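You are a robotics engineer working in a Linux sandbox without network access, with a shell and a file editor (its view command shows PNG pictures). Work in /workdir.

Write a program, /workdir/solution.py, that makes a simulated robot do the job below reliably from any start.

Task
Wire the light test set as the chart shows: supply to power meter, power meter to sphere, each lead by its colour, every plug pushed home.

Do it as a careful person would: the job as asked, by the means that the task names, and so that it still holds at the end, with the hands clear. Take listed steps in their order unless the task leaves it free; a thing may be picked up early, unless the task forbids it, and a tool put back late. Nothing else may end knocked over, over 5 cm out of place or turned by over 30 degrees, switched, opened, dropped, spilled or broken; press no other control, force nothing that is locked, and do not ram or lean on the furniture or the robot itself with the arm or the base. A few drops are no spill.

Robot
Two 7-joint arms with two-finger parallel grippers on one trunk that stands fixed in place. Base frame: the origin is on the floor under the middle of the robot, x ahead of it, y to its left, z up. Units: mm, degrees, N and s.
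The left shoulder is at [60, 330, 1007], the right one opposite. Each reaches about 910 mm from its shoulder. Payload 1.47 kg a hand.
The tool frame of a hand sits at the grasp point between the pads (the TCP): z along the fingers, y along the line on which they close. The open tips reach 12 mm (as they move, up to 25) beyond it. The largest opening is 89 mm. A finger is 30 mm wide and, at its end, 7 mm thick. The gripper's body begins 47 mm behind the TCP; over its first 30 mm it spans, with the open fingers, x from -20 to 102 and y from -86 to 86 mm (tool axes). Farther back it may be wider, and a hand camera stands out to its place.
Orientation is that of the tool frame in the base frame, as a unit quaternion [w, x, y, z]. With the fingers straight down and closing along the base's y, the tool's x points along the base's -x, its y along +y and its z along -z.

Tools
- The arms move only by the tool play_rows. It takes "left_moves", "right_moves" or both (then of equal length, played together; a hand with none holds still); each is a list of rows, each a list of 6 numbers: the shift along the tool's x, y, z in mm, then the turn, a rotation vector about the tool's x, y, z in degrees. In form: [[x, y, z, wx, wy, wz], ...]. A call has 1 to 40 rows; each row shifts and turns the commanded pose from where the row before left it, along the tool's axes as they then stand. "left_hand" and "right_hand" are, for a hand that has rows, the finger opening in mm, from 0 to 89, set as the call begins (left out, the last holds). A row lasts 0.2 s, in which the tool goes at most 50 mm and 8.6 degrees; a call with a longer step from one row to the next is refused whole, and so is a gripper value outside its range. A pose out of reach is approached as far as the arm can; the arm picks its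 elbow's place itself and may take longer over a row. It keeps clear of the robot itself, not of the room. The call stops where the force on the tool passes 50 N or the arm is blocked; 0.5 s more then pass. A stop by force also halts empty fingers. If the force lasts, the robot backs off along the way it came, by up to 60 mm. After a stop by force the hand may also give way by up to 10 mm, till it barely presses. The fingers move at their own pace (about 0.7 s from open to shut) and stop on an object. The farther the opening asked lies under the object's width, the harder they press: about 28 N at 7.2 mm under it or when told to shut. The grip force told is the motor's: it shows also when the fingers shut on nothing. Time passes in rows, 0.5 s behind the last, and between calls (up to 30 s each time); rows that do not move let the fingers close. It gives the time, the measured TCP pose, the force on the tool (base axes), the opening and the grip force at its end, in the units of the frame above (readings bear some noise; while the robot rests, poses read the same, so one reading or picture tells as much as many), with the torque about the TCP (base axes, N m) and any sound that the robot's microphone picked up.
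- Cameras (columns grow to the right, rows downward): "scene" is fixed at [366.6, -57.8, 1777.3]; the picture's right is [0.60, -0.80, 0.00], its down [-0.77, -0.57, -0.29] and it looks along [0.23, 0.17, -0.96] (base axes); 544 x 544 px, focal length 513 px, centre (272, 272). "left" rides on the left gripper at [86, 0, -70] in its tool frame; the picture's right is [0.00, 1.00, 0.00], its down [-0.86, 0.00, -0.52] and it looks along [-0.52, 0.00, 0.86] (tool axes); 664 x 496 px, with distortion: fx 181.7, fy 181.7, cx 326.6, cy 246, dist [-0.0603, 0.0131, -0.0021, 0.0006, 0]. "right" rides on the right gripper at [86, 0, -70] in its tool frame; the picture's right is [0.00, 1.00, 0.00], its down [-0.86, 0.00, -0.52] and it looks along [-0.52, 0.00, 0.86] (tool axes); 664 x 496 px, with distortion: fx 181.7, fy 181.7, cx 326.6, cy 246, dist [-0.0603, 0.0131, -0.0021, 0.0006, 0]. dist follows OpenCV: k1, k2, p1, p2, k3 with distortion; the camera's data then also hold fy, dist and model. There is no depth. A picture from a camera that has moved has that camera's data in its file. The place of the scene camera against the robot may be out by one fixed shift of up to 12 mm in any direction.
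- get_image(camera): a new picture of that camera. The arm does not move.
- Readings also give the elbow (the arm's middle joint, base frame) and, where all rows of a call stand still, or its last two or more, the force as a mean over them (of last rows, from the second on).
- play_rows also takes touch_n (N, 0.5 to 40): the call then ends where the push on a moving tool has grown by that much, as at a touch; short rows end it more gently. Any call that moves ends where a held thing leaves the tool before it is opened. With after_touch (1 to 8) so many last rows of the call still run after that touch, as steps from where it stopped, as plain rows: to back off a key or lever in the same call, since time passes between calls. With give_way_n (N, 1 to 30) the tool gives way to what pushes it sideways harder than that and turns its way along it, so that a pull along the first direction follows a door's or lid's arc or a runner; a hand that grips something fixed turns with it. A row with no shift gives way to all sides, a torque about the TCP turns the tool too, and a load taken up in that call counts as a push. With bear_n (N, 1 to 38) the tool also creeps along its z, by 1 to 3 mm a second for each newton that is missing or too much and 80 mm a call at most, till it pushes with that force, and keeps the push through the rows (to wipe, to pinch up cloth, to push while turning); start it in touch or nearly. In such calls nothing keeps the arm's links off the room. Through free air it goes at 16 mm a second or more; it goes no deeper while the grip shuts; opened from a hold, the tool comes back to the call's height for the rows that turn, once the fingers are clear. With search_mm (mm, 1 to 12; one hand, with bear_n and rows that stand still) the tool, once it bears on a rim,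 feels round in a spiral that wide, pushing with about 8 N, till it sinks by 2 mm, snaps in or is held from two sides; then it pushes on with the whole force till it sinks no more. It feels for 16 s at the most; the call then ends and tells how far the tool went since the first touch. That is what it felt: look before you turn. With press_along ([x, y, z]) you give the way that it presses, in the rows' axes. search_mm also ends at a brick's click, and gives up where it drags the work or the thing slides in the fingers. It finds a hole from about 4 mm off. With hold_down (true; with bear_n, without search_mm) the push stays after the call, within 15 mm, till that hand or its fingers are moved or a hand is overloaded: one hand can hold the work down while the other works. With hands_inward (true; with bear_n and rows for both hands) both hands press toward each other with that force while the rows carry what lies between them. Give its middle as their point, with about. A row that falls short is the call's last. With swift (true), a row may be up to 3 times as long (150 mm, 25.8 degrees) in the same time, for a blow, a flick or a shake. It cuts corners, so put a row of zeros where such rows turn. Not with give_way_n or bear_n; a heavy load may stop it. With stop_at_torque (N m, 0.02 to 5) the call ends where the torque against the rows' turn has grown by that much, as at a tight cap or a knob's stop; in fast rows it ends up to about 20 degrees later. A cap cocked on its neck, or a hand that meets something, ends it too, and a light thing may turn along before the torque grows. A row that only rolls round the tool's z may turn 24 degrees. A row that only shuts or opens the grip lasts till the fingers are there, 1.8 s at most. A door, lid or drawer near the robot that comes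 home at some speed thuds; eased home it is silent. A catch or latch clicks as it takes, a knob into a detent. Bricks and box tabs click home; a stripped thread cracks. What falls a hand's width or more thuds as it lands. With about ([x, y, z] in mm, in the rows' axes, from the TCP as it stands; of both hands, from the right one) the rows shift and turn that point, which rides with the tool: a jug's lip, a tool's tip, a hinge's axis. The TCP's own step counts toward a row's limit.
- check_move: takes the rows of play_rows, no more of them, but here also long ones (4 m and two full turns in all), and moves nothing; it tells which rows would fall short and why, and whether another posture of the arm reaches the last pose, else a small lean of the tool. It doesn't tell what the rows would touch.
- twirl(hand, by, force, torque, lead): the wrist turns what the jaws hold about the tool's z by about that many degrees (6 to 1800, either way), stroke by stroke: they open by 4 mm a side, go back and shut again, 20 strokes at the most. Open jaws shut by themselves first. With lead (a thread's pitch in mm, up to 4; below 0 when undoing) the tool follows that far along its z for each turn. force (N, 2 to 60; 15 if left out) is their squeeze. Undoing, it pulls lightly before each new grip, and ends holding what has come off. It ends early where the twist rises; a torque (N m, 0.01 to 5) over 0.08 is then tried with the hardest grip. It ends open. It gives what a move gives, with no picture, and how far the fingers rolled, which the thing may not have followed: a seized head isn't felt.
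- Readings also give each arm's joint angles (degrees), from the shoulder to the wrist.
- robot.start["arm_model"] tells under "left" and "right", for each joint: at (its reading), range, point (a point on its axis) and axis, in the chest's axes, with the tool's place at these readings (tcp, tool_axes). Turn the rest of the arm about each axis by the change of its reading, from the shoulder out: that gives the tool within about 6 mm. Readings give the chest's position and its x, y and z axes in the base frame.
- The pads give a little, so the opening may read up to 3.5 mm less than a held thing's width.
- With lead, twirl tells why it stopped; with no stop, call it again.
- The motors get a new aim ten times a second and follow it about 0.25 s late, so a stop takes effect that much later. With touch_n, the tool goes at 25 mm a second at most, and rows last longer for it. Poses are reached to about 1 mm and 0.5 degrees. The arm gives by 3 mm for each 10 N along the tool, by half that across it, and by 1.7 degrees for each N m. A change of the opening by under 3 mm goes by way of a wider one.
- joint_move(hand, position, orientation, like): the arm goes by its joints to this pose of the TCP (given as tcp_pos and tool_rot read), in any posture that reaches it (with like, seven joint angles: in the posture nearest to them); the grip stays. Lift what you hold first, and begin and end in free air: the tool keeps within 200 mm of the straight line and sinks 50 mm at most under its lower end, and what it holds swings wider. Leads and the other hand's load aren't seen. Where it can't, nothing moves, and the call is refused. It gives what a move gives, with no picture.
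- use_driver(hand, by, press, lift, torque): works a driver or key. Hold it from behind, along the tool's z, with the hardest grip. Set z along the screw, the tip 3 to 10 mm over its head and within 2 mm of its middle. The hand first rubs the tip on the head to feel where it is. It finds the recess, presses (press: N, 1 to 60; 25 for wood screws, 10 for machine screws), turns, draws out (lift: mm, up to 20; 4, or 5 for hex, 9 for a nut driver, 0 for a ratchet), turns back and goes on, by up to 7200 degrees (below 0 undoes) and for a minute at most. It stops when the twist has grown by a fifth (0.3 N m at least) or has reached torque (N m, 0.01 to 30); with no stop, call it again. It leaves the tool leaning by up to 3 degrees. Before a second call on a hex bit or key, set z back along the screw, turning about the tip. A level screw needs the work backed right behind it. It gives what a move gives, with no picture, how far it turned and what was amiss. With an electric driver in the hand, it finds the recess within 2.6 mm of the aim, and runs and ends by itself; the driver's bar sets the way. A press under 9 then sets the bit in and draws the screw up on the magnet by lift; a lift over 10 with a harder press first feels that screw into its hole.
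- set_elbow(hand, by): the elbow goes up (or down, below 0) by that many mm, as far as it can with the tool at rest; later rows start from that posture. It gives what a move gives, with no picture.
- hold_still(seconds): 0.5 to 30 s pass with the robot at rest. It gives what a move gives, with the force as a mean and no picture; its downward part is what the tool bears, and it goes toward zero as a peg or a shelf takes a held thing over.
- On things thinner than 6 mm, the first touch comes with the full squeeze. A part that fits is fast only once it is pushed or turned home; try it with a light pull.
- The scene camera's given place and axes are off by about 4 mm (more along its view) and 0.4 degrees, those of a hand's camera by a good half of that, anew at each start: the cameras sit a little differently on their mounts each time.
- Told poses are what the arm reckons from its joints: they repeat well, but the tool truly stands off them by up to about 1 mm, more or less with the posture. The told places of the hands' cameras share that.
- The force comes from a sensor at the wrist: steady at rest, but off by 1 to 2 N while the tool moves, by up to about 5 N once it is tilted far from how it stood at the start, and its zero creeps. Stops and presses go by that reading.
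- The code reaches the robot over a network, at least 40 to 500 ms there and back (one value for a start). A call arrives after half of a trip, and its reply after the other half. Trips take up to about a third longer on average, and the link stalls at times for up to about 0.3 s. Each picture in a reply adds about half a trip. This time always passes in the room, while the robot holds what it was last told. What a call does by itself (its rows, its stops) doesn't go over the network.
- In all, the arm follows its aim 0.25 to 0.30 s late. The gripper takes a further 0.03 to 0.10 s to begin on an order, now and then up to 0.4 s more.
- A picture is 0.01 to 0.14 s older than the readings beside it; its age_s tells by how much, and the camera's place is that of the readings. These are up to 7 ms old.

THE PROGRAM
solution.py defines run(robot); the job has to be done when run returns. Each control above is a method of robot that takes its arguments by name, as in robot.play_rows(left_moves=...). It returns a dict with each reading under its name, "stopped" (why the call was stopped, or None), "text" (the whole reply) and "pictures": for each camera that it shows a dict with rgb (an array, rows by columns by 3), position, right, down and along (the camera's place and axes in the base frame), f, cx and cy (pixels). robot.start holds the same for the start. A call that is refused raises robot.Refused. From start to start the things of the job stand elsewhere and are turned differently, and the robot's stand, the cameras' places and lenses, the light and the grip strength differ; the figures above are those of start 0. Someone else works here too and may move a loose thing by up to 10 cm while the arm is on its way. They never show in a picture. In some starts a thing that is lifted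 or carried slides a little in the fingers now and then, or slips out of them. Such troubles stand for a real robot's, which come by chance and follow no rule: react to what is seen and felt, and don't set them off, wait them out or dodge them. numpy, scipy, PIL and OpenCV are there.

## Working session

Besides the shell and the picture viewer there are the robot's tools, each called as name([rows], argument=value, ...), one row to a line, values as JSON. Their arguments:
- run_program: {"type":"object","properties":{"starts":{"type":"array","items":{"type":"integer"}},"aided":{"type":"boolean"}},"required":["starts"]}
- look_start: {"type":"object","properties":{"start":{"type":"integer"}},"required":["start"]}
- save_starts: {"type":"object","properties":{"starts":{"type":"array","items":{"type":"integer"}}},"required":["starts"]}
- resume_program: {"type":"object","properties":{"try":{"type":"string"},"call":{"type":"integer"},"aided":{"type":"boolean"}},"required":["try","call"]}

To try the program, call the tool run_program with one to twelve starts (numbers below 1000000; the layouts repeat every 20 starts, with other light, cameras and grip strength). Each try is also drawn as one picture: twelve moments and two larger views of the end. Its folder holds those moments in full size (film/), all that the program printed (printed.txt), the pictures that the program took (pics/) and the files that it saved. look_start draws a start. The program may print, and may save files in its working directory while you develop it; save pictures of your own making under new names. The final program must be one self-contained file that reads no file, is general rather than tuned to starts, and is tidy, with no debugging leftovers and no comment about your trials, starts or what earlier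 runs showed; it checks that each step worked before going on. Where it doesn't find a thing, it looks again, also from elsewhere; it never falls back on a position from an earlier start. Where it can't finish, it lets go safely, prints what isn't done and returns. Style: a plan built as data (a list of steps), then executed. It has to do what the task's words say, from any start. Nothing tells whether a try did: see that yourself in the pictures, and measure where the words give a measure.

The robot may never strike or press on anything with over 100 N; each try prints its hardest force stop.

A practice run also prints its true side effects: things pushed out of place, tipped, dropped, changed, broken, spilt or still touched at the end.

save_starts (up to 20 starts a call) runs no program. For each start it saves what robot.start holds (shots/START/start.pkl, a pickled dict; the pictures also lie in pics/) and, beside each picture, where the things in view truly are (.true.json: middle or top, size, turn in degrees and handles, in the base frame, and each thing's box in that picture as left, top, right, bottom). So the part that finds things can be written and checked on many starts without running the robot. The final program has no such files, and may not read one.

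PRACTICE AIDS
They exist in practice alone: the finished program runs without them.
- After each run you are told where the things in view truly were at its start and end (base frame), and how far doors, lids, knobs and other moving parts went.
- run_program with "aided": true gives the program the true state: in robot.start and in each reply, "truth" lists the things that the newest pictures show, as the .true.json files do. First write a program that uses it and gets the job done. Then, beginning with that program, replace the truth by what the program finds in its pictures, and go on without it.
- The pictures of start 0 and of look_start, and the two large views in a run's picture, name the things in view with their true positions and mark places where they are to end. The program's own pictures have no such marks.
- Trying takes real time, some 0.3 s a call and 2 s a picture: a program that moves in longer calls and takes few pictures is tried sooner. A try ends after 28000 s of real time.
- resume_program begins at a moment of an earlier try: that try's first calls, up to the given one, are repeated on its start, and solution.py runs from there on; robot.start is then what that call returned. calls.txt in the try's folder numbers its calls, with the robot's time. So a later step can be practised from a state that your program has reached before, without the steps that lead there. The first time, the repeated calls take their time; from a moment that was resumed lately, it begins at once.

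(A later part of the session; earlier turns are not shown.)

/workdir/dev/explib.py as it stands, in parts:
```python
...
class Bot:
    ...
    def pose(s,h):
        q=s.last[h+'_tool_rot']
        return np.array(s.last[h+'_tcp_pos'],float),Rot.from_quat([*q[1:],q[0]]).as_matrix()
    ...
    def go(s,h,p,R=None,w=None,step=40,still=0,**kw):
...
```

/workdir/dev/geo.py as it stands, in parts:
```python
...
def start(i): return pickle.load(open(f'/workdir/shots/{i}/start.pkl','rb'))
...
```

View /workdir/dev/m1.png

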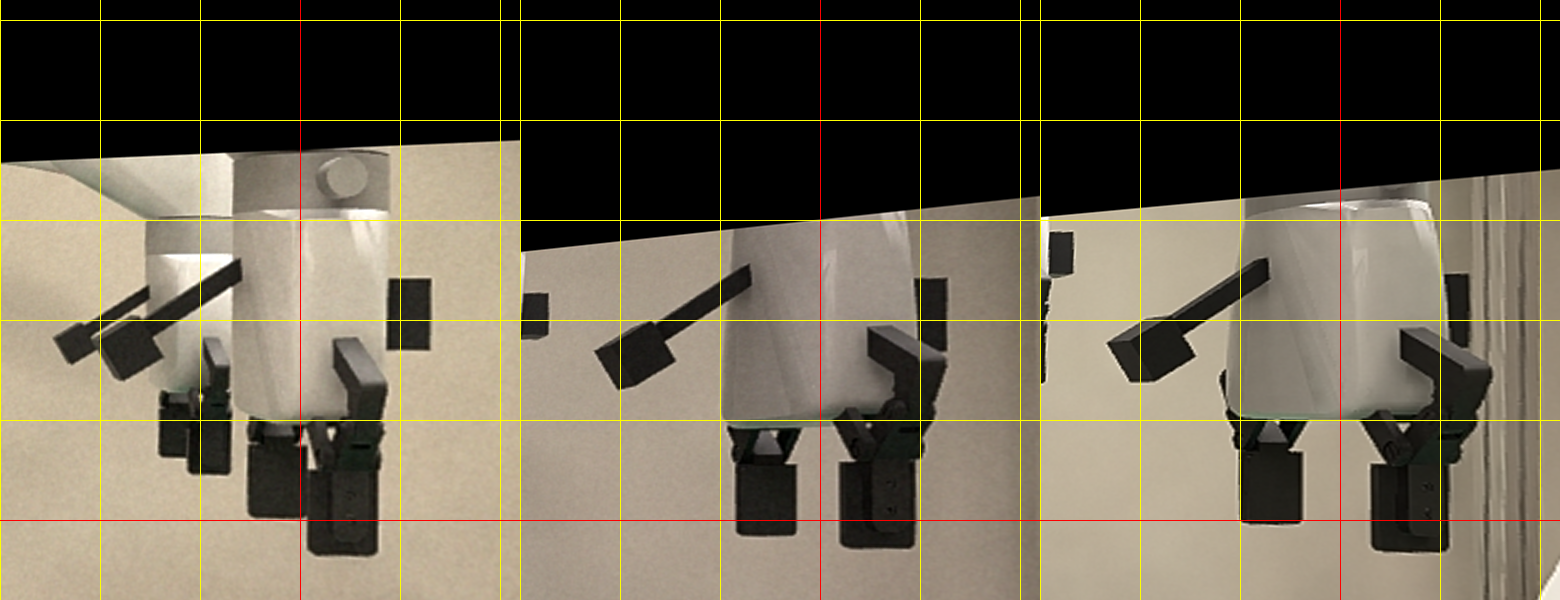

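```bash
cd /workdir/dev; cat > kin.py <<'E'
import numpy as np
from scipy.spatial.transform import Rotation as Rot
def tool(yaw,tilt):
    return Rot.from_euler('yz',[-tilt,yaw],degrees=True).as_matrix()@np.diag([-1.,1,-1])
def rotm(a,t):
    K=np.array([[0,-a[2],a[1]],[a[2],0,-a[0]],[-a[1],a[0],0]])
    return np.eye(3)+np.sin(t)*K+(1-np.cos(t))*K@K
class Kin:
    def __init__(s,start,h):
        m=start['arm_model'][h]; C=np.array(start['chest axes']).T; o=np.array(start['chest position'])
        s.at=np.array(m['at']); s.lo,s.hi=np.array(m['range']).T
        s.pt=np.array(m['point'])@C.T+o; s.ax=np.array(m['axis'])@C.T; s.ax/=np.linalg.norm(s.ax,axis=1)[:,None]
        s.tcp=C@m['tcp']+o; s.R=C@np.array(m['tool_axes']).T
    def fk(s,q):
        R=np.eye(3); t=np.zeros(3); P=[];A=[]
        for p,a,d in zip(s.pt,s.ax,np.radians(q-s.at)):
            P.append(R@p+t);A.append(R@a)
            M=rotm(a,d); t=R@(p-M@p)+t; R=R@M
        return R@s.tcp+t,R@s.R,np.array(P),np.array(A)
    def ik(s,p,R,q,it=60,null=None):
        q=np.array(q,float)
        for k in range(it):
            tp,tR,P,A=s.fk(q)
            e=np.r_[(p-tp)/300,Rot.from_matrix(R@tR.T).as_rotvec()]
            J=np.vstack([np.cross(A,tp-P).T/300,A.T])
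            if null is not None:
                J=np.vstack([J,np.eye(7)[6]]); e=np.r_[e,np.radians(null-q[6])]
            dq=np.degrees(J.T@np.linalg.solve(J@J.T+1e-4*np.eye(len(e)),e))
            m=np.abs(dq).max()
            q+=dq*min(1,15/max(m,1e-9)); q=np.clip(q,s.lo,s.hi)
            if m<0.01: break
        return q,np.linalg.norm(e)*300,P
E
python3 - <<'E'
from geo import *; from kin import *
np.set_printoptions(precision=0,suppress=True,linewidth=200)
s=start(4); K=Kin(s,'left')
print(K.fk(np.array([0.8, 34.1, 6.4, 102.5, -10.5, 29.6, -165.6]))[0])
Kr=Kin(s,'right')
print(Kr.fk(np.array([138.6, -77.3, -54.0, 107.0, -64.4, 118.9, -103.6]))[0])
print(K.fk(np.zeros(7))[:2],K.fk(np.zeros(7))[2:]); print(Kr.fk(np.zeros(7))[2:])
for tilt in (5,10,15):
  print('tilt',tilt)
  for y in (380,250,100,0,-100,-200):
    out=[]
    for x in range(600,900,5):
        q,e,P=K.ik(np.array([x,y,800.]),tool(0,tilt),[10,30,0,110,0,30,-165],null=-165)
        if e>0.5 or q[3]>150: break
        last=(x,q,P[3])
    print(y,last)
for p in ([650,300],[500,350],[600,150],[450,150],[620,0],[500,-100]):
  for yaw in (-75,-60,-45,-30,0,45,90,135,180):
    best=None
    for j7 in (-168,-150,-130,-110,-90,-60,-30,0,30,60):
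        q,e,P=K.ik(np.array([*p,768.]),tool(yaw,10),[20,30,0,110,0,30,j7],null=j7)
        if e<0.5 and (best is None or P[3][2]>best[1][2]): best=(q,P[3])
    print(p,yaw,best)
E
```

```text
[690. 260. 805.]
[ 450. -149. 1050.]
(array([ -41.,  330., 1889.]), array([[-1., -0.,  0.],
       [ 0., -1.,  0.],
       [ 0.,  0.,  1.]])) (array([[  60.,  330., 1007.],
       [  60.,  330., 1007.],
       [  60.,  330., 1300.],
       [ 113.,  330., 1300.],
       [  35.,  330., 1643.],
       [  35.,  330., 1643.],
       [ -41.,  330., 1740.]]), array([[ 0.,  0., -1.],
       [ 0.,  1.,  0.],
       [-0.,  0., -1.],
       [ 0.,  1., -0.],
       [-0., -0., -1.],
       [ 0.,  1., -0.],
       [-0., -0., -1.]]))
(array([[  60., -330., 1007.],
       [  60., -330., 1007.],
       [  60., -330., 1300.],
       [ 113., -330., 1300.],
       [  35., -330., 1643.],
       [  35., -330., 1643.],
       [ -41., -330., 1740.]]), array([[ 0.,  0.,  1.],
       [ 0.,  1.,  0.],
       [ 0.,  0.,  1.],
       [-0.,  1., -0.],
       [ 0.,  0.,  1.],
       [-0.,  1., -0.],
       [ 0., -0.,  1.]]))
tilt 5
380 (790, array([ -27.,   84.,   82.,   42.,  -81.,   84., -165.]), array([ 345.,  414., 1031.]))
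250 (800, array([  -2.,   80.,   48.,   23.,  -49.,   79., -165.]), array([ 356.,  303., 1023.]))
100 (765, array([  23.,   72.,  -15.,   33.,   13.,   71., -165.]), array([ 336.,  227., 1050.]))
0 (720, array([  42.,   77.,  -53.,   34.,   50.,   77., -165.]), array([ 306.,  166., 1042.]))
-100 (630, array([  67.,   86.,  -88.,   52.,   84.,   86., -165.]), array([ 225.,   83., 1028.]))
-200 (630, array([  67.,   86.,  -88.,   52.,   84.,   86., -165.]), array([ 225.,   83., 1028.]))
tilt 10
380 (810, array([ -26.,   81.,   73.,   43.,  -74.,   75., -165.]), array([ 344.,  415., 1036.]))
250 (820, array([  -2.,   77.,   36.,   29.,  -38.,   70., -165.]), array([ 356.,  312., 1032.]))
100 (785, array([  24.,   72.,  -16.,   35.,   13.,   65., -165.]), array([ 336.,  226., 1050.]))
0 (745, array([  40.,   88.,  -92.,   25.,   88.,   83., -165.]), array([ 319.,  183., 1018.]))
-100 (650, array([  67.,   86.,  -87.,   52.,   82.,   80., -165.]), array([ 223.,   82., 1025.]))
-200 (650, array([  67.,   86.,  -87.,   52.,   82.,   80., -165.]), array([ 223.,   82., 1025.]))
tilt 15
380 (830, array([ -26.,   81.,   69.,   43.,  -72.,   68., -165.]), array([ 345.,  413., 1035.]))
250 (840, array([  -2.,   78.,   33.,   29.,  -37.,   64., -165.]), array([ 357.,  311., 1026.]))
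100 (805, array([  24.,   73.,  -18.,   35.,   14.,   59., -165.]), array([ 336.,  224., 1044.]))
0 (765, array([  40.,   90.,  -94.,   25.,   90.,   77., -165.]), array([ 318.,  181., 1012.]))
-100 (670, array([  67.,   90.,  -92.,   52.,   87.,   77., -165.]), array([ 224.,   81., 1010.]))
-200 (670, array([  67.,   90.,  -92.,   52.,   87.,   77., -165.]), array([ 224.,   81., 1010.]))
[650, 300] -75 None
[650, 300] -60 None
[650, 300] -45 (array([   7.,   67.,  -23.,   48., -148.,  -63.,  -60.]), array([ 349.,  313., 1078.]))
[650, 300] -30 (array([ -55.,   70.,   73.,  103.,  -75.,   60., -168.]), array([ 260.,  532., 1094.]))
[650, 300] 0 (array([  -7.,   34.,   10.,  109.,  -13.,   28., -168.]), array([ 265.,  346., 1222.]))
[650, 300] 45 (array([  19.,   36.,  -16.,  106.,    2.,   33., -130.]), array([ 265.,  274., 1215.]))
[650, 300] 90 (array([ 29.,  42., -27.,  97.,  11.,  46., -90.]), array([ 274.,  240., 1193.]))
[650, 300] 135 (array([ -4.,  44.,  11.,  88., -17.,  59., -30.]), array([ 299.,  335., 1184.]))
[650, 300] 180 (array([ 7., 45., -5., 84.,  5., 61.,  0.]), array([ 302.,  306., 1178.]))
[500, 350] -75 (array([ 49.,  27., -54., 133.,  52.,  41.,  60.]), array([ 197.,  236., 1254.]))
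[500, 350] -60 (array([  -2.,   35.,  -11.,  104., -155.,  -41.,  -90.]), array([ 271.,  347., 1217.]))
[500, 350] -45 (array([ -13.,   33.,    6.,  106., -172.,  -36.,  -60.]), array([ 260.,  371., 1224.]))
[500, 350] -30 (array([   3.,   32.,  -15.,  109., -154.,  -35.,  -60.]), array([ 259.,  333., 1229.]))
[500, 350] 0 (array([ -31.,   14.,   25.,  143.,  -20.,   15., -168.]), array([ 173.,  372., 1279.]))
[500, 350] 45 (array([  24.,   15.,  -24.,  142.,   -4.,   18., -130.]), array([ 179.,  301., 1279.]))
[500, 350] 90 (array([ 39.,  20., -37., 135.,   4.,  29., -90.]), array([ 188.,  267., 1268.]))
[500, 350] 135 (array([-17.,  20.,  17., 128., -20.,  42., -30.]), array([ 205.,  359., 1266.]))
[500, 350] 180 (array([ -8.,  20.,   5., 125.,  -3.,  44.,   0.]), array([ 211.,  345., 1263.]))
[600, 150] -75 (array([  34.,   69.,  -50.,   61., -120.,  -69.,  -90.]), array([ 319.,  203., 1082.]))
[600, 150] -60 (array([  22.,   59.,  -17.,   62., -154.,  -56.,  -60.]), array([ 322.,  240., 1117.]))
[600, 150] -45 (array([ -40.,   60.,   67.,  109.,  -68.,   51., -168.]), array([ 293.,  464., 1135.]))
[600, 150] -30 (array([ -17.,   37.,   36.,  113.,  -36.,   31., -168.]), array([ 270.,  362., 1216.]))
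[600, 150] 0 (array([  13.,   30.,    6.,  114.,  -14.,   27., -150.]), array([ 248.,  282., 1233.]))
[600, 150] 45 (array([  33.,   33.,  -13.,  109.,   -3.,   35., -110.]), array([ 237.,  229., 1224.]))
[600, 150] 90 (array([ 22.,  36.,  -0., 100., -12.,  48., -60.]), array([ 261.,  251., 1212.]))
[600, 150] 135 (array([ 33.,  41., -17.,  93.,   8.,  57., -30.]), array([ 261.,  216., 1194.]))
[600, 150] 180 (array([ -6.,  45.,  30.,  91., -21.,  60.,  30.]), array([ 300.,  331., 1183.]))
[450, 150] -75 (array([  11.,   32.,   10.,  108., -175.,  -35.,  -60.]), array([ 254.,  284., 1228.]))
[450, 150] -60 (array([  27.,   30.,  -11.,  111., -158.,  -33.,  -60.]), array([ 236.,  252., 1235.]))
[450, 150] -45 (array([ -41.,   25.,   58.,  142.,  -47.,   22., -168.]), array([ 202.,  393., 1261.]))
[450, 150] -30 (array([ -13.,   14.,   33.,  145.,  -24.,   14., -168.]), array([ 177.,  327., 1281.]))
[450, 150] 0 (array([  45.,   12.,  -18.,  145.,   -3.,   14., -150.]), array([ 150.,  264., 1283.]))
[450, 150] 45 (array([ 32.,  13.,  -5., 140., -20.,  25., -90.]), array([ 163.,  271., 1280.]))
[450, 150] 90 (array([ 55.,  18., -27., 133.,  -1.,  35., -60.]), array([ 157.,  232., 1271.]))
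[450, 150] 135 (array([ 63.,  23., -37., 128.,  15.,  44., -30.]), array([ 158.,  207., 1260.]))
[450, 150] 180 (array([ -6.,  21.,  30., 128., -10.,  43.,  30.]), array([ 210.,  321., 1264.]))
[620, 0] -75 None
[620, 0] -60 None
[620, 0] -45 (array([  -6.,   55.,   47.,   89.,  -49.,   46., -168.]), array([ 324.,  320., 1144.]))
[620, 0] -30 (array([  17.,   44.,   16.,   92.,  -19.,   36., -168.]), array([ 285.,  246., 1183.]))
[620, 0] 0 (array([  42.,   44.,  -12.,   91.,    5.,   37., -150.]), array([ 247.,  178., 1182.]))
[620, 0] 45 (array([ 28.,  48.,   7.,  82., -19.,  50., -90.]), array([ 279.,  205., 1166.]))
[620, 0] 90 (array([ 44.,  55., -17.,  69.,   6.,  63., -60.]), array([ 264.,  154., 1134.]))
[620, 0] 135 (array([ 14.,  64.,  34.,  58., -33.,  77.,  -0.]), array([ 327.,  234., 1098.]))
[620, 0] 180 (array([24., 58.,  8., 62., -2., 70., 30.]), array([ 308.,  210., 1120.]))
[500, -100] -75 None
[500, -100] -60 (array([   4.,   49.,   46.,  100.,  -47.,   41., -168.]), array([ 302.,  273., 1171.]))
[500, -100] -45 (array([  28.,   38.,   17.,  103.,  -19.,   32., -168.]), array([ 247.,  211., 1205.]))
[500, -100] -30 (array([  53.,   37.,   -9.,  103.,    5.,   31., -168.]), array([ 198.,  159., 1208.]))
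[500, -100] 0 (array([  53.,   39.,   -8.,  100.,   -4.,   35., -130.]), array([ 199.,  155., 1204.]))
[500, -100] 45 (array([ 63.,  44., -20.,  90.,   5.,  48., -90.]), array([ 184.,  123., 1182.]))
[500, -100] 90 (array([ 33.,  49.,  20.,  79., -25.,  63., -30.]), array([ 265.,  178., 1160.]))
[500, -100] 135 (array([44., 50.,  1., 75., -1., 65., -0.]), array([ 246.,  152., 1156.]))
[500, -100] 180 (array([ 55.,  49., -18.,  79.,  22.,  63.,  30.]), array([ 221.,  132., 1161.]))
```

```bash
cd /workdir; cat dev/explib.py > solution.py; cat >> solution.py <<'E'
def run(robot):
    b=Bot(robot); data=[]
    def pic(h,tag):
        r=robot.get_image(camera=h); c=dict(r['pictures'][h]); c['tag']=tag; c['truth']=r['truth']; c['hand']=h; c['tcp']=b.pose(h); c['w']=b.last[h+'_gripper_width']
        c['rgb']=cv2.imencode('.png',c['rgb'])[1]; data.append(c)
    plugs=[t for t in robot.start['truth'] if 'plug' in t['name']]
    ym=np.mean([t['centre'][1] for t in plugs]); xm=np.mean([t['centre'][0] for t in plugs])
    b.go('right',[400,-400,1000],tool(0,0))
    for h,sg in (('left',1),('right',-1)):
        b.go(h,[470,sg*150,950],tool(0,30),still=2); pic(h,'survey')
        b.go(h,[xm+40,ym+sg*150,900],tool(0,0),still=2); pic(h,'top')
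        for t in [t for t in plugs if sg*(t['centre'][1]-ym)>0][1:3]:
            yaw=t['yaw']+90; R=tool(yaw,10); c=np.array(t['centre'])
            b.go(h,c-R[:,2]*23+[0,0,55]-8*np.array([np.cos(np.radians(yaw)),np.sin(np.radians(yaw)),0]),R,w=28,still=2); pic(h,'hover')
        b.go(h,[400,sg*400,1000],tool(0,0),w=89)
    pickle.dump(data,open('data.pkl','wb'))
E
```

```text
(no output)
```

run_program(starts=[0,8,9,10,13,14,16,17,18,19], aided=true)

```text
start 0: the program ran to its end; ended at 28 s after 19 calls; force stops 0; side effects: none; picture: runs/005_start0/film.png
truly, at the start (base frame, mm): red lead middle [397.0, 124.0, 739.0]; red plug middle [491.0, 205.0, 747.0], turned -73.0 degrees; red plug middle [519.0, 109.0, 747.0], turned -73.0 degrees; black lead middle [509.0, 59.0, 745.0]; black plug middle [600.0, 137.0, 747.0], turned -71.0 degrees; black plug middle [632.0, 42.0, 747.0], turned -71.0 degrees; yellow lead middle [502.0, -46.0, 742.0]; yellow plug middle [620.0, -8.0, 747.0], turned -96.0 degrees; yellow plug middle [610.0, -107.0, 747.0], turned -96.0 degrees; blue lead middle [445.0, -261.0, 742.0]; blue plug middle [554.0, -201.0, 747.0], turned -85.0 degrees; blue plug middle [563.0, -301.0, 747.0], turned -85.0 degrees
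truly, at the end (base frame, mm): red lead middle [397.0, 124.0, 739.0]; red plug middle [491.0, 205.0, 747.0], turned -73.0 degrees; red plug middle [519.0, 109.0, 747.0], turned -73.0 degrees; black lead middle [509.0, 59.0, 745.0]; black plug middle [600.0, 137.0, 747.0], turned -71.0 degrees; black plug middle [632.0, 42.0, 747.0], turned -71.0 degrees; yellow lead middle [502.0, -46.0, 742.0]; yellow plug middle [620.0, -8.0, 747.0], turned -96.0 degrees; yellow plug middle [610.0, -107.0, 747.0], turned -96.0 degrees; blue lead middle [445.0, -261.0, 742.0]; blue plug middle [554.0, -201.0, 747.0], turned -85.0 degrees; blue plug middle [563.0, -301.0, 747.0], turned -85.0 degrees
go right [ 400. -400. 1000.] -> [ 399.8 -400.   999.6] err [-0.2  0.  -0.4] [0.11 0.11 0.  ] F [-0.3, 0.0, -0.2] T [0.0, -0.03, 0.0] w 88.9 0.0 stop None pics [] t 2.4 J [41.7, -36.5, -43.2, 134.4, -24.7, 75.4, -168.8]
go left [470. 150. 950.] -> [470.3 150.2 950.3] err [0.3 0.2 0.3] [0.02 0.2  0.36] F [-0.2, -0.3, 0.0] T [0.05, -0.04, 0.03] w 88.9 0.1 stop None pics [] t 4.4 J [60.9, -20.3, -33.4, 145.5, -48.3, 33.1, -116.0]
go left [613.62 134.5  900.  ] -> [613.8 134.3 900. ] err [ 0.17 -0.2   0.  ] [-0.11  0.    0.  ] F [0.2, 0.0, -0.2] T [0.0, 0.02, 0.01] w 88.9 0.1 stop None pics [] t 6.9 J [51.0, 31.6, -39.5, 92.9, 22.0, 63.4, -174.3]
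go left [507.53 105.49 824.65] -> [507.5 106.2 825.2] err [-0.03  0.71  0.55] [-0.19 -0.12 -0.16] F [0.1, 0.3, 0.1] T [-0.03, 0.02, 0.0] w 27.6 0.0 stop None pics [] t 9.3 J [78.0, 21.1, -49.7, 127.5, 16.1, 32.6, -145.0]
go left [588.66 133.1  824.65] -> [588.6 133.2 824.3] err [-0.06  0.1  -0.35] [-0.04 -0.01 -0.06] F [0.0, -0.1, -0.2] T [0.02, -0.01, 0.01] w 27.6 0.2 stop None pics [] t 11.6 J [61.4, 30.9, -42.2, 112.5, 21.9, 38.1, -152.9]
go left [ 400.  400. 1000.] -> [399.4 400.6 999.9] err [-0.6  0.6 -0.1] [-0.34 -0.11  0.  ] F [-0.4, -0.1, 0.2] T [0.02, -0.05, 0.01] w 88.4 0.1 stop None pics [] t 14.9 J [50.1, -42.1, -48.5, 133.9, -30.5, 78.6, -163.3]
go right [ 470. -150.  950.] -> [ 470.3 -149.8  950. ] err [0.3 0.2 0. ] [0.19 0.2  0.17] F [-0.2, -0.5, 0.5] T [0.04, 0.01, 0.05] w 88.9 0.1 stop None pics [] t 17.5 J [45.8, -18.2, -19.4, 146.6, -40.4, 28.8, -122.1]
go right [ 613.62 -165.5   900.  ] -> [ 614.1 -165.   899.9] err [ 0.48  0.5  -0.1 ] [ 0.11  0.   -0.11] F [0.0, 0.1, -0.3] T [-0.03, 0.0, 0.01] w 88.9 0.1 stop None pics [] t 20.0 J [39.8, 26.6, -27.9, 96.1, 14.1, 60.8, -172.4]
go right [ 542.05 -202.05  824.65] -> [ 542.7 -201.7  825. ] err [0.65 0.35 0.35] [0.13 0.13 0.08] F [-0.2, 0.0, -0.1] T [-0.01, -0.04, 0.0] w 27.6 0.0 stop None pics [] t 22.3 J [43.4, 14.1, -27.8, 130.3, 9.8, 27.7, -176.4]
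go right [ 551.05 -302.05  824.65] -> [ 551.5 -301.9  824.8] err [0.45 0.15 0.15] [0.01 0.12 0.07] F [0.1, 0.0, 0.1] T [-0.01, 0.02, 0.01] w 27.6 0.0 stop None pics [] t 24.5 J [-16.2, 12.0, 19.0, 132.1, -7.5, 26.8, -176.5]
go right [ 400. -400. 1000.] -> [ 400.5 -400.5 1000.1] err [ 0.5 -0.5  0.1] [ 0.11 -0.34  0.23] F [-0.3, 0.2, -0.1] T [-0.02, -0.05, 0.01] w 88.9 0.1 stop None pics [] t 27.4 J [-132.2, 40.4, 132.9, 134.1, -29.0, 77.3, -165.0]

start 8: the program ran to its end; ended at 25 s after 19 calls; force stops 0; side effects: none; picture: runs/005_start8/film.png
truly, at the start (base frame, mm): red lead middle [436.0, 287.0, 742.0]; red plug middle [550.0, 329.0, 747.0], turned -91.0 degrees; red plug middle [548.0, 231.0, 747.0], turned -98.0 degrees; black lead middle [417.0, 174.0, 742.0]; black plug middle [542.0, 182.0, 747.0], turned -103.0 degrees; black plug middle [507.0, 89.0, 747.0], turned -111.0 degrees; yellow lead middle [413.0, -61.0, 743.0]; yellow plug middle [509.0, 20.0, 747.0], turned -75.0 degrees; yellow plug middle [536.0, -77.0, 747.0], turned -73.0 degrees; blue lead middle [383.0, -149.0, 743.0]; blue plug middle [518.0, -162.0, 747.0], turned -108.0 degrees; blue plug middle [454.0, -231.0, 747.0], turned -112.0 degrees
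truly, at the end (base frame, mm): red lead middle [436.0, 287.0, 742.0]; red plug middle [550.0, 329.0, 747.0], turned -91.0 degrees; red plug middle [548.0, 231.0, 747.0], turned -98.0 degrees; black lead middle [417.0, 174.0, 742.0]; black plug middle [542.0, 182.0, 747.0], turned -103.0 degrees; black plug middle [507.0, 89.0, 747.0], turned -111.0 degrees; yellow lead middle [413.0, -61.0, 743.0]; yellow plug middle [509.0, 20.0, 747.0], turned -75.0 degrees; yellow plug middle [536.0, -77.0, 747.0], turned -73.0 degrees; blue lead middle [383.0, -149.0, 743.0]; blue plug middle [518.0, -162.0, 747.0], turned -108.0 degrees; blue plug middle [454.0, -231.0, 747.0], turned -112.0 degrees
go right [ 400. -400. 1000.] -> [ 399.5 -399.8 1000.3] err [-0.5  0.2  0.3] [0.11 0.11 0.11] F [0.1, 0.3, 0.5] T [-0.04, 0.02, 0.0] w 88.7 0.0 stop None pics [] t 2.2 J [29.2, -31.1, -34.1, 135.0, -17.5, 72.4, -175.5]
go left [470. 150. 950.] -> [470.5 149.9 949.9] err [ 0.5 -0.1 -0.1] [0.08 0.2  0.14] F [0.5, -0.1, 0.6] T [0.03, 0.1, 0.02] w 88.7 0.1 stop None pics [] t 4.0 J [61.7, -20.4, -34.3, 145.5, -48.7, 33.1, -115.9]
go left [560.5  197.62 900.  ] -> [560.8 197.5 899.7] err [ 0.3  -0.12 -0.3 ] [ 0.   -0.23  0.  ] F [-0.2, 0.1, -0.1] T [0.0, -0.04, 0.0] w 88.7 0.0 stop None pics [] t 6.1 J [54.1, 17.1, -42.5, 112.0, 13.8, 55.8, -175.0]
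go left [536.12 232.67 824.65] -> [535.7 232.8 824.8] err [-0.42  0.13  0.15] [ 0.02  0.11 -0.06] F [0.4, 0.0, 0.2] T [0.0, 0.05, 0.0] w 27.5 0.1 stop None pics [] t 8.0 J [12.8, 10.3, -1.1, 133.6, -1.0, 26.2, -175.5]
go left [530.31 184.7  824.65] -> [530.2 184.6 824.9] err [-0.11 -0.1   0.25] [-0.14  0.09  0.19] F [0.2, 0.0, -0.1] T [0.01, 0.03, 0.01] w 27.5 0.0 stop None pics [] t 9.6 J [15.6, 11.3, 1.7, 132.1, -2.2, 26.7, -173.7]
go left [ 400.  400. 1000.] -> [ 399.4  400.6 1000.6] err [-0.6  0.6  0.6] [0.   0.   0.34] F [0.1, 0.2, 0.3] T [-0.01, 0.0, 0.0] w 88.7 0.1 stop None pics [] t 13.9 J [-106.5, 65.5, 124.7, 130.9, -48.9, 96.9, -145.0]
go right [ 470. -150.  950.] -> [ 469.7 -150.1  950.2] err [-0.3 -0.1  0.2] [0.08 0.09 0.14] F [0.0, -0.4, 0.1] T [0.04, 0.02, 0.02] w 88.7 0.1 stop None pics [] t 16.3 J [34.8, -17.6, -8.6, 147.4, -35.1, 26.8, -125.9]
go right [ 560.5  -102.38  900.  ] -> [ 561.  -102.3  900.2] err [0.5  0.08 0.2 ] [-0.23  0.   -0.11] F [0.3, 0.1, 0.3] T [-0.02, 0.03, -0.01] w 88.7 0.0 stop None pics [] t 18.3 J [36.6, 19.4, -13.6, 103.8, 5.1, 57.5, -158.9]
go right [524.53 -80.51 824.65] -> [524.7 -81.  824.9] err [ 0.17 -0.49  0.25] [ 0.04 -0.09 -0.14] F [0.2, -0.1, 0.3] T [0.0, 0.04, 0.0] w 27.5 0.2 stop None pics [] t 20.1 J [38.1, 16.9, -9.4, 124.4, 1.3, 29.0, -168.7]
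go right [ 506.59 -158.29  824.65] -> [ 506.5 -158.3  825.5] err [-0.09 -0.01  0.85] [ 0.04 -0.23 -0.01] F [0.0, -0.1, 0.2] T [0.01, 0.0, 0.01] w 27.5 0.1 stop None pics [] t 22.3 J [42.1, 10.5, -19.3, 133.2, -6.6, 29.2, -133.1]
go right [ 400. -400. 1000.] -> [ 399.3 -400.1 1000. ] err [-0.7 -0.1  0. ] [ 0.23 -0.34  0.  ] F [0.0, 0.1, 0.2] T [-0.01, 0.0, -0.01] w 88.7 0.0 stop None pics [] t 24.8 J [32.5, -32.7, -36.6, 135.2, -19.6, 72.8, -173.7]

start 9: the program ran to its end; ended at 24 s after 19 calls; force stops 0; side effects: none; picture: runs/005_start9/film.png
truly, at the start (base frame, mm): red lead middle [310.0, 292.0, 742.0]; red plug middle [415.0, 360.0, 747.0], turned -81.0 degrees; red plug middle [431.0, 261.0, 747.0], turned -81.0 degrees; black lead middle [393.0, 84.0, 742.0]; black plug middle [498.0, 150.0, 747.0], turned -82.0 degrees; black plug middle [513.0, 51.0, 747.0], turned -82.0 degrees; yellow lead middle [382.0, -71.0, 742.0]; yellow plug middle [479.0, 7.0, 747.0], turned -75.0 degrees; yellow plug middle [505.0, -90.0, 747.0], turned -75.0 degrees; blue lead middle [283.0, -91.0, 743.0]; blue plug middle [404.0, -59.0, 747.0], turned -96.0 degrees; blue plug middle [388.0, -154.0, 747.0], turned -98.0 degrees
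truly, at the end (base frame, mm): red lead middle [310.0, 292.0, 742.0]; red plug middle [415.0, 360.0, 747.0], turned -81.0 degrees; red plug middle [431.0, 261.0, 747.0], turned -81.0 degrees; black lead middle [393.0, 84.0, 742.0]; black plug middle [498.0, 150.0, 747.0], turned -82.0 degrees; black plug middle [513.0, 51.0, 747.0], turned -82.0 degrees; yellow lead middle [382.0, -71.0, 742.0]; yellow plug middle [479.0, 7.0, 747.0], turned -75.0 degrees; yellow plug middle [505.0, -90.0, 747.0], turned -75.0 degrees; blue lead middle [283.0, -91.0, 743.0]; blue plug middle [404.0, -59.0, 747.0], turned -96.0 degrees; blue plug middle [388.0, -154.0, 747.0], turned -98.0 degrees
go right [ 400. -400. 1000.] -> [ 400.2 -401.2 1000. ] err [ 0.2 -1.2  0. ] [0. 0. 0.] F [0.0, 0.2, -0.1] T [-0.04, 0.01, 0.0] w 88.9 0.1 stop None pics [] t 2.4 J [42.9, -37.1, -44.1, 134.3, -25.6, 75.8, -168.1]
go left [470. 150. 950.] -> [469.9 150.2 950.3] err [-0.1  0.2  0.3] [-0.19  0.09 -0.17] F [0.2, 0.2, -0.3] T [-0.03, -0.03, 0.03] w 88.9 0.0 stop None pics [] t 4.4 J [28.0, -17.5, -1.9, 147.7, -31.2, 25.7, -128.5]
go left [494.12 215.75 900.  ] -> [494.  215.4 899.9] err [-0.12 -0.35 -0.1 ] [ 0.23 -0.23 -0.23] F [0.2, -0.2, 0.3] T [0.03, 0.03, 0.0] w 88.9 0.1 stop None pics [] t 6.5 J [32.2, 0.8, -17.3, 127.8, 0.0, 51.4, -165.4]
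go left [419.15 259.12 824.65] -> [418.8 259.  825. ] err [-0.35 -0.12  0.35] [-0.22 -0.03  0.08] F [0.3, 0.0, -0.5] T [0.0, 0.03, 0.02] w 27.7 0.1 stop None pics [] t 8.3 J [27.2, -9.9, -16.5, 157.2, -15.2, 23.5, -146.7]
go left [486.12 148.33 824.65] -> [486.2 147.6 824.7] err [ 0.08 -0.73  0.05] [-0.15  0.21  0.16] F [-0.3, -0.1, -0.1] T [0.01, -0.05, 0.03] w 27.7 0.1 stop None pics [] t 10.3 J [33.9, 7.6, -9.4, 136.8, -8.6, 27.6, -139.8]
go left [ 400.  400. 1000.] -> [399.8 399.6 999.9] err [-0.2 -0.4 -0.1] [-0.11 -0.11 -0.23] F [-0.4, -0.4, 0.1] T [0.07, -0.06, 0.01] w 88.9 0.0 stop None pics [] t 12.7 J [29.3, -31.3, -34.1, 135.2, -17.7, 72.2, -175.4]
go right [ 470. -150.  950.] -> [ 469.5 -149.9  949.8] err [-0.5  0.1 -0.2] [ 0.11 -0.02  0.03] F [0.0, 0.3, 0.1] T [-0.03, 0.02, -0.01] w 88.9 0.1 stop None pics [] t 15.2 J [46.9, -18.4, -20.3, 146.7, -41.7, 29.1, -120.8]
go right [494.12 -84.25 900.  ] -> [494.8 -84.3 900.2] err [ 0.68 -0.05  0.2 ] [-0.23 -0.23  0.  ] F [-0.1, -0.2, 0.0] T [0.03, -0.01, 0.01] w 88.9 0.1 stop None pics [] t 17.2 J [54.5, 10.7, -26.1, 116.5, 5.5, 53.8, -154.5]
go right [467.41   3.9  824.65] -> [467.5   3.1 824.9] err [ 0.09 -0.8   0.25] [-0.27 -0.1   0.08] F [0.1, 0.3, -0.1] T [-0.04, 0.02, 0.0] w 27.7 0.0 stop None pics [] t 19.0 J [62.4, 18.3, -22.3, 123.6, 4.2, 30.6, -156.9]
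go right [493.41 -93.1  824.65] -> [493.7 -93.8 825.4] err [ 0.29 -0.7   0.75] [-0.16 -0.09  0.09] F [0.1, 0.0, -0.2] T [0.01, 0.02, 0.0] w 27.7 0.1 stop None pics [] t 20.9 J [52.7, 12.6, -23.2, 131.6, 4.9, 27.2, -168.8]
go right [ 400. -400. 1000.] -> [ 400.  -400.7 1000.2] err [ 0.  -0.7  0.2] [-0.11 -0.23  0.23] F [0.1, 0.2, -0.4] T [-0.02, 0.02, 0.0] w 88.5 0.1 stop None pics [] t 23.8 J [35.5, -33.7, -38.8, 134.9, -21.3, 73.5, -172.2]

start 10: the program ran to its end; ended at 32 s after 19 calls; force stops 0; side effects: none; picture: runs/005_start10/film.png
truly, at the start (base frame, mm): red lead middle [434.0, 130.0, 742.0]; red plug middle [544.0, 189.0, 747.0], turned -86.0 degrees; red plug middle [551.0, 90.0, 747.0], turned -86.0 degrees; black lead middle [381.0, -51.0, 742.0]; black plug middle [493.0, 2.0, 747.0], turned -88.0 degrees; black plug middle [496.0, -98.0, 747.0], turned -88.0 degrees; yellow lead middle [420.0, -230.0, 743.0]; yellow plug middle [513.0, -153.0, 747.0], turned -71.0 degrees; yellow plug middle [546.0, -247.0, 747.0], turned -71.0 degrees; blue lead middle [317.0, -212.0, 741.0]; blue plug middle [441.0, -202.0, 747.0], turned -109.0 degrees; blue plug middle [409.0, -296.0, 747.0], turned -109.0 degrees
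truly, at the end (base frame, mm): red lead middle [434.0, 130.0, 742.0]; red plug middle [544.0, 189.0, 747.0], turned -86.0 degrees; red plug middle [551.0, 90.0, 747.0], turned -86.0 degrees; black lead middle [381.0, -51.0, 742.0]; black plug middle [493.0, 2.0, 747.0], turned -88.0 degrees; black plug middle [496.0, -98.0, 747.0], turned -88.0 degrees; yellow lead middle [420.0, -230.0, 743.0]; yellow plug middle [513.0, -153.0, 747.0], turned -71.0 degrees; yellow plug middle [546.0, -247.0, 747.0], turned -71.0 degrees; blue lead middle [317.0, -212.0, 741.0]; blue plug middle [441.0, -202.0, 747.0], turned -109.0 degrees; blue plug middle [409.0, -296.0, 747.0], turned -109.0 degrees
go right [ 400. -400. 1000.] -> [ 400.  -399.5 1000.3] err [0.  0.5 0.3] [0.11 0.11 0.  ] F [0.2, 0.3, 0.4] T [-0.06, 0.02, 0.0] w 88.8 0.0 stop None pics [] t 1.8 J [71.1, -62.2, -55.4, 131.2, -46.8, 94.0, -147.3]
go left [470. 150. 950.] -> [469.9 150.  949.7] err [-0.1  0.  -0.3] [-0.03  0.09  0.11] F [0.2, 0.2, -0.7] T [-0.02, -0.03, -0.02] w 88.8 0.0 stop None pics [] t 4.0 J [19.2, -17.7, 7.1, 148.1, -26.6, 24.6, -131.6]
go left [539.12  60.62 900.  ] -> [538.4  60.7 899.4] err [-0.73  0.08 -0.6 ] [0. 0. 0.] F [0.0, 0.5, -0.1] T [-0.08, -0.02, 0.0] w 88.8 0.1 stop None pics [] t 7.0 J [23.7, 18.8, 6.4, 104.3, -2.5, 57.0, -148.9]
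go left [539.04  89.16 824.65] -> [538.7  89.1 824.3] err [-0.34 -0.06 -0.35] [-0.11 -0.1  -0.1 ] F [0.3, 0.2, -0.5] T [-0.03, 0.02, -0.01] w 27.6 0.2 stop None pics [] t 9.8 J [25.2, 18.6, 2.8, 120.9, -11.5, 32.3, -139.1]
go left [481.01   1.58 824.65] -> [480.8   1.8 824.2] err [-0.21  0.22 -0.45] [-0.06  0.01 -0.05] F [0.1, -0.1, -0.3] T [0.01, 0.0, 0.0] w 27.6 0.0 stop None pics [] t 12.7 J [33.8, 18.9, 6.0, 120.2, -15.2, 34.3, -126.6]
go left [ 400.  400. 1000.] -> [399.9 400.7 999.9] err [-0.1  0.7 -0.1] [-0.11 -0.34 -0.23] F [0.1, -0.1, 0.0] T [0.01, -0.01, -0.01] w 88.8 0.0 stop None pics [] t 16.9 J [29.4, -31.5, -34.3, 135.3, -17.9, 72.1, -175.5]
go right [ 470. -150.  950.] -> [ 469.8 -150.   949.8] err [-0.2  0.  -0.2] [ 0.14 -0.02 -0.08] F [0.3, 0.1, -0.1] T [-0.03, 0.02, -0.01] w 88.8 0.1 stop None pics [] t 19.8 J [94.1, -37.4, -60.4, 143.2, -69.6, 50.9, -103.0]
go right [ 539.12 -239.38  900.  ] -> [ 539.4 -239.2  900.3] err [0.27 0.18 0.3 ] [0.11 0.   0.  ] F [0.3, -0.1, 0.4] T [0.01, 0.04, 0.0] w 88.8 0.1 stop None pics [] t 22.7 J [117.5, -43.5, -93.1, 115.8, -47.1, 69.5, -136.2]
go right [ 501.66 -156.9   824.65] -> [ 501.6 -156.4  825.1] err [-0.06  0.5   0.45] [0.26 0.15 0.22] F [0.1, 0.3, 0.2] T [-0.06, 0.01, 0.0] w 27.6 0.1 stop None pics [] t 25.8 J [123.5, -45.7, -98.5, 130.6, -65.1, 50.3, -133.5]
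go right [ 534.66 -250.9   824.65] -> [ 535.  -251.4  824.7] err [ 0.34 -0.5   0.05] [0.26 0.15 0.22] F [0.2, 0.0, 0.1] T [-0.01, 0.02, 0.0] w 27.6 0.1 stop None pics [] t 28.6 J [111.6, -48.6, -98.7, 129.0, -65.1, 51.1, -146.9]
go right [ 400. -400. 1000.] -> [ 400.1 -399.3 1000.2] err [0.1 0.7 0.2] [ 0.11 -0.23  0.11] F [-0.3, 0.2, 0.4] T [-0.03, -0.03, 0.01] w 88.8 0.1 stop None pics [] t 31.8 J [64.2, -54.4, -54.2, 132.4, -41.3, 87.5, -152.8]

start 13: the program ran to its end; ended at 26 s after 19 calls; force stops 0; side effects: none; picture: runs/005_start13/film.png
truly, at the start (base frame, mm): red lead middle [464.0, 206.0, 742.0]; red plug middle [586.0, 233.0, 747.0], turned -102.0 degrees; red plug middle [566.0, 135.0, 747.0], turned -102.0 degrees; black lead middle [479.0, 11.0, 742.0]; black plug middle [596.0, 55.0, 747.0], turned -93.0 degrees; black plug middle [590.0, -45.0, 747.0], turned -93.0 degrees; yellow lead middle [442.0, -27.0, 743.0]; yellow plug middle [561.0, 6.0, 747.0], turned -98.0 degrees; yellow plug middle [548.0, -93.0, 747.0], turned -98.0 degrees; blue lead middle [488.0, -311.0, 742.0]; blue plug middle [595.0, -248.0, 747.0], turned -83.0 degrees; blue plug middle [607.0, -347.0, 747.0], turned -83.0 degrees
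truly, at the end (base frame, mm): red lead middle [464.0, 206.0, 742.0]; red plug middle [586.0, 233.0, 747.0], turned -102.0 degrees; red plug middle [566.0, 135.0, 747.0], turned -102.0 degrees; black lead middle [479.0, 11.0, 742.0]; black plug middle [596.0, 55.0, 747.0], turned -93.0 degrees; black plug middle [590.0, -45.0, 747.0], turned -93.0 degrees; yellow lead middle [442.0, -27.0, 743.0]; yellow plug middle [561.0, 6.0, 747.0], turned -98.0 degrees; yellow plug middle [548.0, -93.0, 747.0], turned -98.0 degrees; blue lead middle [488.0, -311.0, 742.0]; blue plug middle [595.0, -248.0, 747.0], turned -83.0 degrees; blue plug middle [607.0, -347.0, 747.0], turned -83.0 degrees
go right [ 400. -400. 1000.] -> [ 399.4 -400.   999.9] err [-0.6  0.  -0.1] [ 0.11 -0.11 -0.11] F [0.4, 0.3, 0.0] T [-0.05, 0.05, 0.0] w 88.8 0.1 stop None pics [] t 2.0 J [61.3, -51.7, -53.4, 132.7, -39.1, 85.4, -154.9]
go left [470. 150. 950.] -> [470.  149.9 949.7] err [ 0.  -0.1 -0.3] [-0.08 -0.02 -0.14] F [0.0, -0.3, -0.5] T [0.03, -0.03, 0.03] w 88.8 0.1 stop None pics [] t 3.9 J [58.7, -20.0, -31.6, 145.9, -47.5, 31.9, -116.9]
go left [621.12 112.   900.  ] -> [621.4 111.8 899.9] err [ 0.27 -0.2  -0.1 ] [ 0.   -0.11 -0.11] F [-0.3, -0.3, -0.3] T [0.04, -0.04, 0.0] w 88.8 0.0 stop None pics [] t 6.1 J [48.1, 33.4, -34.8, 88.5, 20.3, 64.5, -171.1]
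go left [554.27 137.49 824.65] -> [554.2 137.5 824.8] err [-0.07  0.01  0.15] [ 0.03  0.08 -0.1 ] F [-0.1, 0.0, 0.2] T [0.01, -0.01, 0.01] w 27.5 0.1 stop None pics [] t 8.0 J [39.7, 18.2, -18.2, 123.4, 7.6, 29.7, -175.5]
go left [584.02  55.63 824.65] -> [583.7  55.6 824.9] err [-0.32 -0.03  0.25] [-0.05  0.13 -0.34] F [0.2, -0.2, -0.4] T [0.03, 0.01, 0.01] w 27.5 0.0 stop None pics [] t 9.8 J [44.7, 28.3, -17.4, 107.8, 6.5, 36.2, -158.4]
go left [ 400.  400. 1000.] -> [ 401.4  399.7 1000. ] err [ 1.4 -0.3  0. ] [-0.11  0.11  0.11] F [-0.3, -0.4, -0.1] T [0.06, -0.03, 0.0] w 88.8 0.0 stop None pics [] t 13.7 J [32.1, -31.8, -36.3, 134.7, -18.9, 72.8, -173.9]
go right [ 470. -150.  950.] -> [ 469.9 -150.4  949.5] err [-0.1 -0.4 -0.5] [-0.14 -0.02  0.08] F [0.3, 0.3, 0.2] T [-0.05, 0.05, -0.03] w 88.8 0.0 stop None pics [] t 16.1 J [74.9, -24.5, -46.0, 144.8, -56.5, 37.7, -110.9]
go right [ 621.12 -188.    900.  ] -> [ 621.6 -188.5  899.4] err [ 0.48 -0.5  -0.6 ] [-0.23  0.23  0.23] F [-0.3, 0.7, 0.1] T [-0.11, -0.04, 0.01] w 88.8 0.0 stop None pics [] t 18.6 J [38.4, 27.3, -29.3, 95.4, 14.7, 61.3, -175.4]
go right [536.12 -91.33 824.65] -> [535.8 -92.3 824.4] err [-0.32 -0.97 -0.25] [ 0.04  0.22 -0.17] F [0.1, 0.7, 0.2] T [-0.08, 0.03, -0.02] w 27.5 0.0 stop None pics [] t 20.7 J [56.3, 20.8, -28.9, 121.4, 7.3, 32.6, -148.1]
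go right [ 583.1  -249.46  824.65] -> [ 583.1 -250.2  824.9] err [ 0.   -0.74  0.25] [-0.16  0.22 -0.11] F [0.5, -0.1, 0.2] T [0.01, 0.07, 0.01] w 27.5 0.0 stop None pics [] t 23.0 J [3.4, 17.1, 5.4, 123.9, -4.0, 29.4, -175.2]
go right [ 400. -400. 1000.] -> [ 399.6 -399.9 1000.4] err [-0.4  0.1  0.4] [-0.23  0.    0.11] F [0.4, 0.3, -0.2] T [-0.04, 0.06, 0.0] w 88.8 0.1 stop None pics [] t 25.9 J [-130.9, 41.0, 132.4, 133.9, -29.9, 78.3, -163.9]

start 14: the program ran to its end; ended at 28 s after 19 calls; force stops 0; side effects: none; picture: runs/005_start14/film.png
truly, at the start (base frame, mm): red lead middle [473.0, 96.0, 742.0]; red plug middle [561.0, 184.0, 747.0], turned -69.0 degrees; red plug middle [597.0, 90.0, 747.0], turned -69.0 degrees; black lead middle [423.0, -39.0, 742.0]; black plug middle [535.0, 14.0, 747.0], turned -88.0 degrees; black plug middle [538.0, -86.0, 747.0], turned -88.0 degrees; yellow lead middle [473.0, -250.0, 744.0]; yellow plug middle [543.0, -148.0, 747.0], turned -58.0 degrees; yellow plug middle [597.0, -233.0, 747.0], turned -58.0 degrees; blue lead middle [477.0, -330.0, 742.0]; blue plug middle [599.0, -353.0, 747.0], turned -125.0 degrees; blue plug middle [542.0, -436.0, 747.0], turned -125.0 degrees
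truly, at the end (base frame, mm): red lead middle [473.0, 96.0, 742.0]; red plug middle [561.0, 184.0, 747.0], turned -69.0 degrees; red plug middle [597.0, 90.0, 747.0], turned -69.0 degrees; black lead middle [423.0, -39.0, 742.0]; black plug middle [535.0, 14.0, 747.0], turned -88.0 degrees; black plug middle [538.0, -86.0, 747.0], turned -88.0 degrees; yellow lead middle [473.0, -250.0, 744.0]; yellow plug middle [543.0, -148.0, 747.0], turned -58.0 degrees; yellow plug middle [597.0, -233.0, 747.0], turned -58.0 degrees; blue lead middle [477.0, -330.0, 742.0]; blue plug middle [599.0, -353.0, 747.0], turned -125.0 degrees; blue plug middle [542.0, -436.0, 747.0], turned -125.0 degrees
go right [ 400. -400. 1000.] -> [ 399.5 -399.5  999.7] err [-0.5  0.5 -0.3] [0.11 0.11 0.  ] F [-0.1, 0.6, 0.2] T [-0.09, -0.01, 0.0] w 88.9 0.0 stop None pics [] t 1.5 J [63.4, -53.6, -54.1, 132.4, -40.6, 87.0, -153.4]
go left [470. 150. 950.] -> [470.  150.1 949.4] err [ 0.   0.1 -0.6] [0.11 0.09 0.03] F [0.5, -0.2, 0.1] T [0.03, 0.06, 0.01] w 88.9 0.0 stop None pics [] t 3.8 J [29.9, -17.4, -3.7, 147.5, -32.8, 26.2, -127.3]
go left [604.  29. 900.] -> [604.3  29.1 899.9] err [ 0.3  0.1 -0.1] [-0.11  0.    0.  ] F [0.1, -0.4, -0.2] T [0.05, 0.01, 0.0] w 88.9 0.1 stop None pics [] t 6.4 J [30.9, 32.9, -2.6, 82.7, 1.7, 64.3, -152.1]
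go left [585.8   85.7  824.65] -> [585.9  86.4 825.4] err [0.1  0.7  0.75] [-0.09 -0.05 -0.08] F [-0.1, -0.1, -0.1] T [0.01, -0.01, 0.0] w 27.6 0.0 stop None pics [] t 8.5 J [35.9, 26.7, -9.9, 108.4, -4.7, 38.5, -128.2]
go left [523.01  13.58 824.65] -> [523.3  14.  825.2] err [0.29 0.42 0.55] [-0.06  0.13 -0.05] F [0.4, -0.1, 0.0] T [0.01, 0.07, 0.02] w 27.6 0.1 stop None pics [] t 10.6 J [41.3, 22.9, -5.8, 114.3, -6.6, 35.1, -136.8]
go left [ 400.  400. 1000.] -> [ 400.2  400.7 1000.2] err [0.2 0.7 0.2] [ 0.   -0.34 -0.11] F [0.1, 0.2, -0.3] T [-0.03, 0.02, 0.01] w 88.4 0.1 stop None pics [] t 14.2 J [29.0, -31.3, -34.0, 135.2, -17.7, 72.1, -175.5]
go right [ 470. -150.  950.] -> [ 469.2 -149.5  950. ] err [-0.8  0.5  0. ] [0.16 0.09 0.28] F [0.1, 0.1, 0.1] T [-0.01, 0.0, 0.01] w 88.9 0.1 stop None pics [] t 16.7 J [79.4, -26.8, -49.8, 144.5, -59.0, 39.8, -109.4]
go right [ 604. -271.  900.] -> [ 604.  -270.8  899.8] err [ 0.   0.2 -0.2] [0.11 0.   0.23] F [-0.2, 0.2, -0.1] T [-0.02, -0.03, 0.0] w 88.9 0.0 stop None pics [] t 19.3 J [132.9, -35.0, -115.4, 103.0, -34.9, 64.9, -151.0]
go right [ 586.83 -239.36  824.65] -> [ 586.6 -238.7  825.3] err [-0.23  0.66  0.65] [-0.07 -0.16 -0.09] F [0.1, 0.1, 0.2] T [-0.01, 0.02, 0.0] w 27.6 0.0 stop None pics [] t 21.8 J [126.5, -41.5, -112.7, 118.6, -51.3, 44.5, -169.2]
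go right [ 589.18 -346.12  824.65] -> [ 589.1 -345.6  824.9] err [-0.08  0.52  0.25] [ 0.14 -0.03 -0.04] F [0.0, 0.0, 0.0] T [0.0, 0.01, 0.0] w 27.6 0.0 stop None pics [] t 25.1 J [129.0, -29.3, -126.2, 119.4, -45.1, 42.4, -113.4]
go right [ 400. -400. 1000.] -> [ 399.5 -400.3 1000.2] err [-0.5 -0.3  0.2] [ 0.23 -0.57  0.11] F [0.1, -0.2, 0.7] T [0.01, 0.01, 0.01] w 88.4 0.0 stop None pics [] t 27.7 J [52.8, -44.6, -49.8, 133.9, -32.9, 79.8, -161.2]

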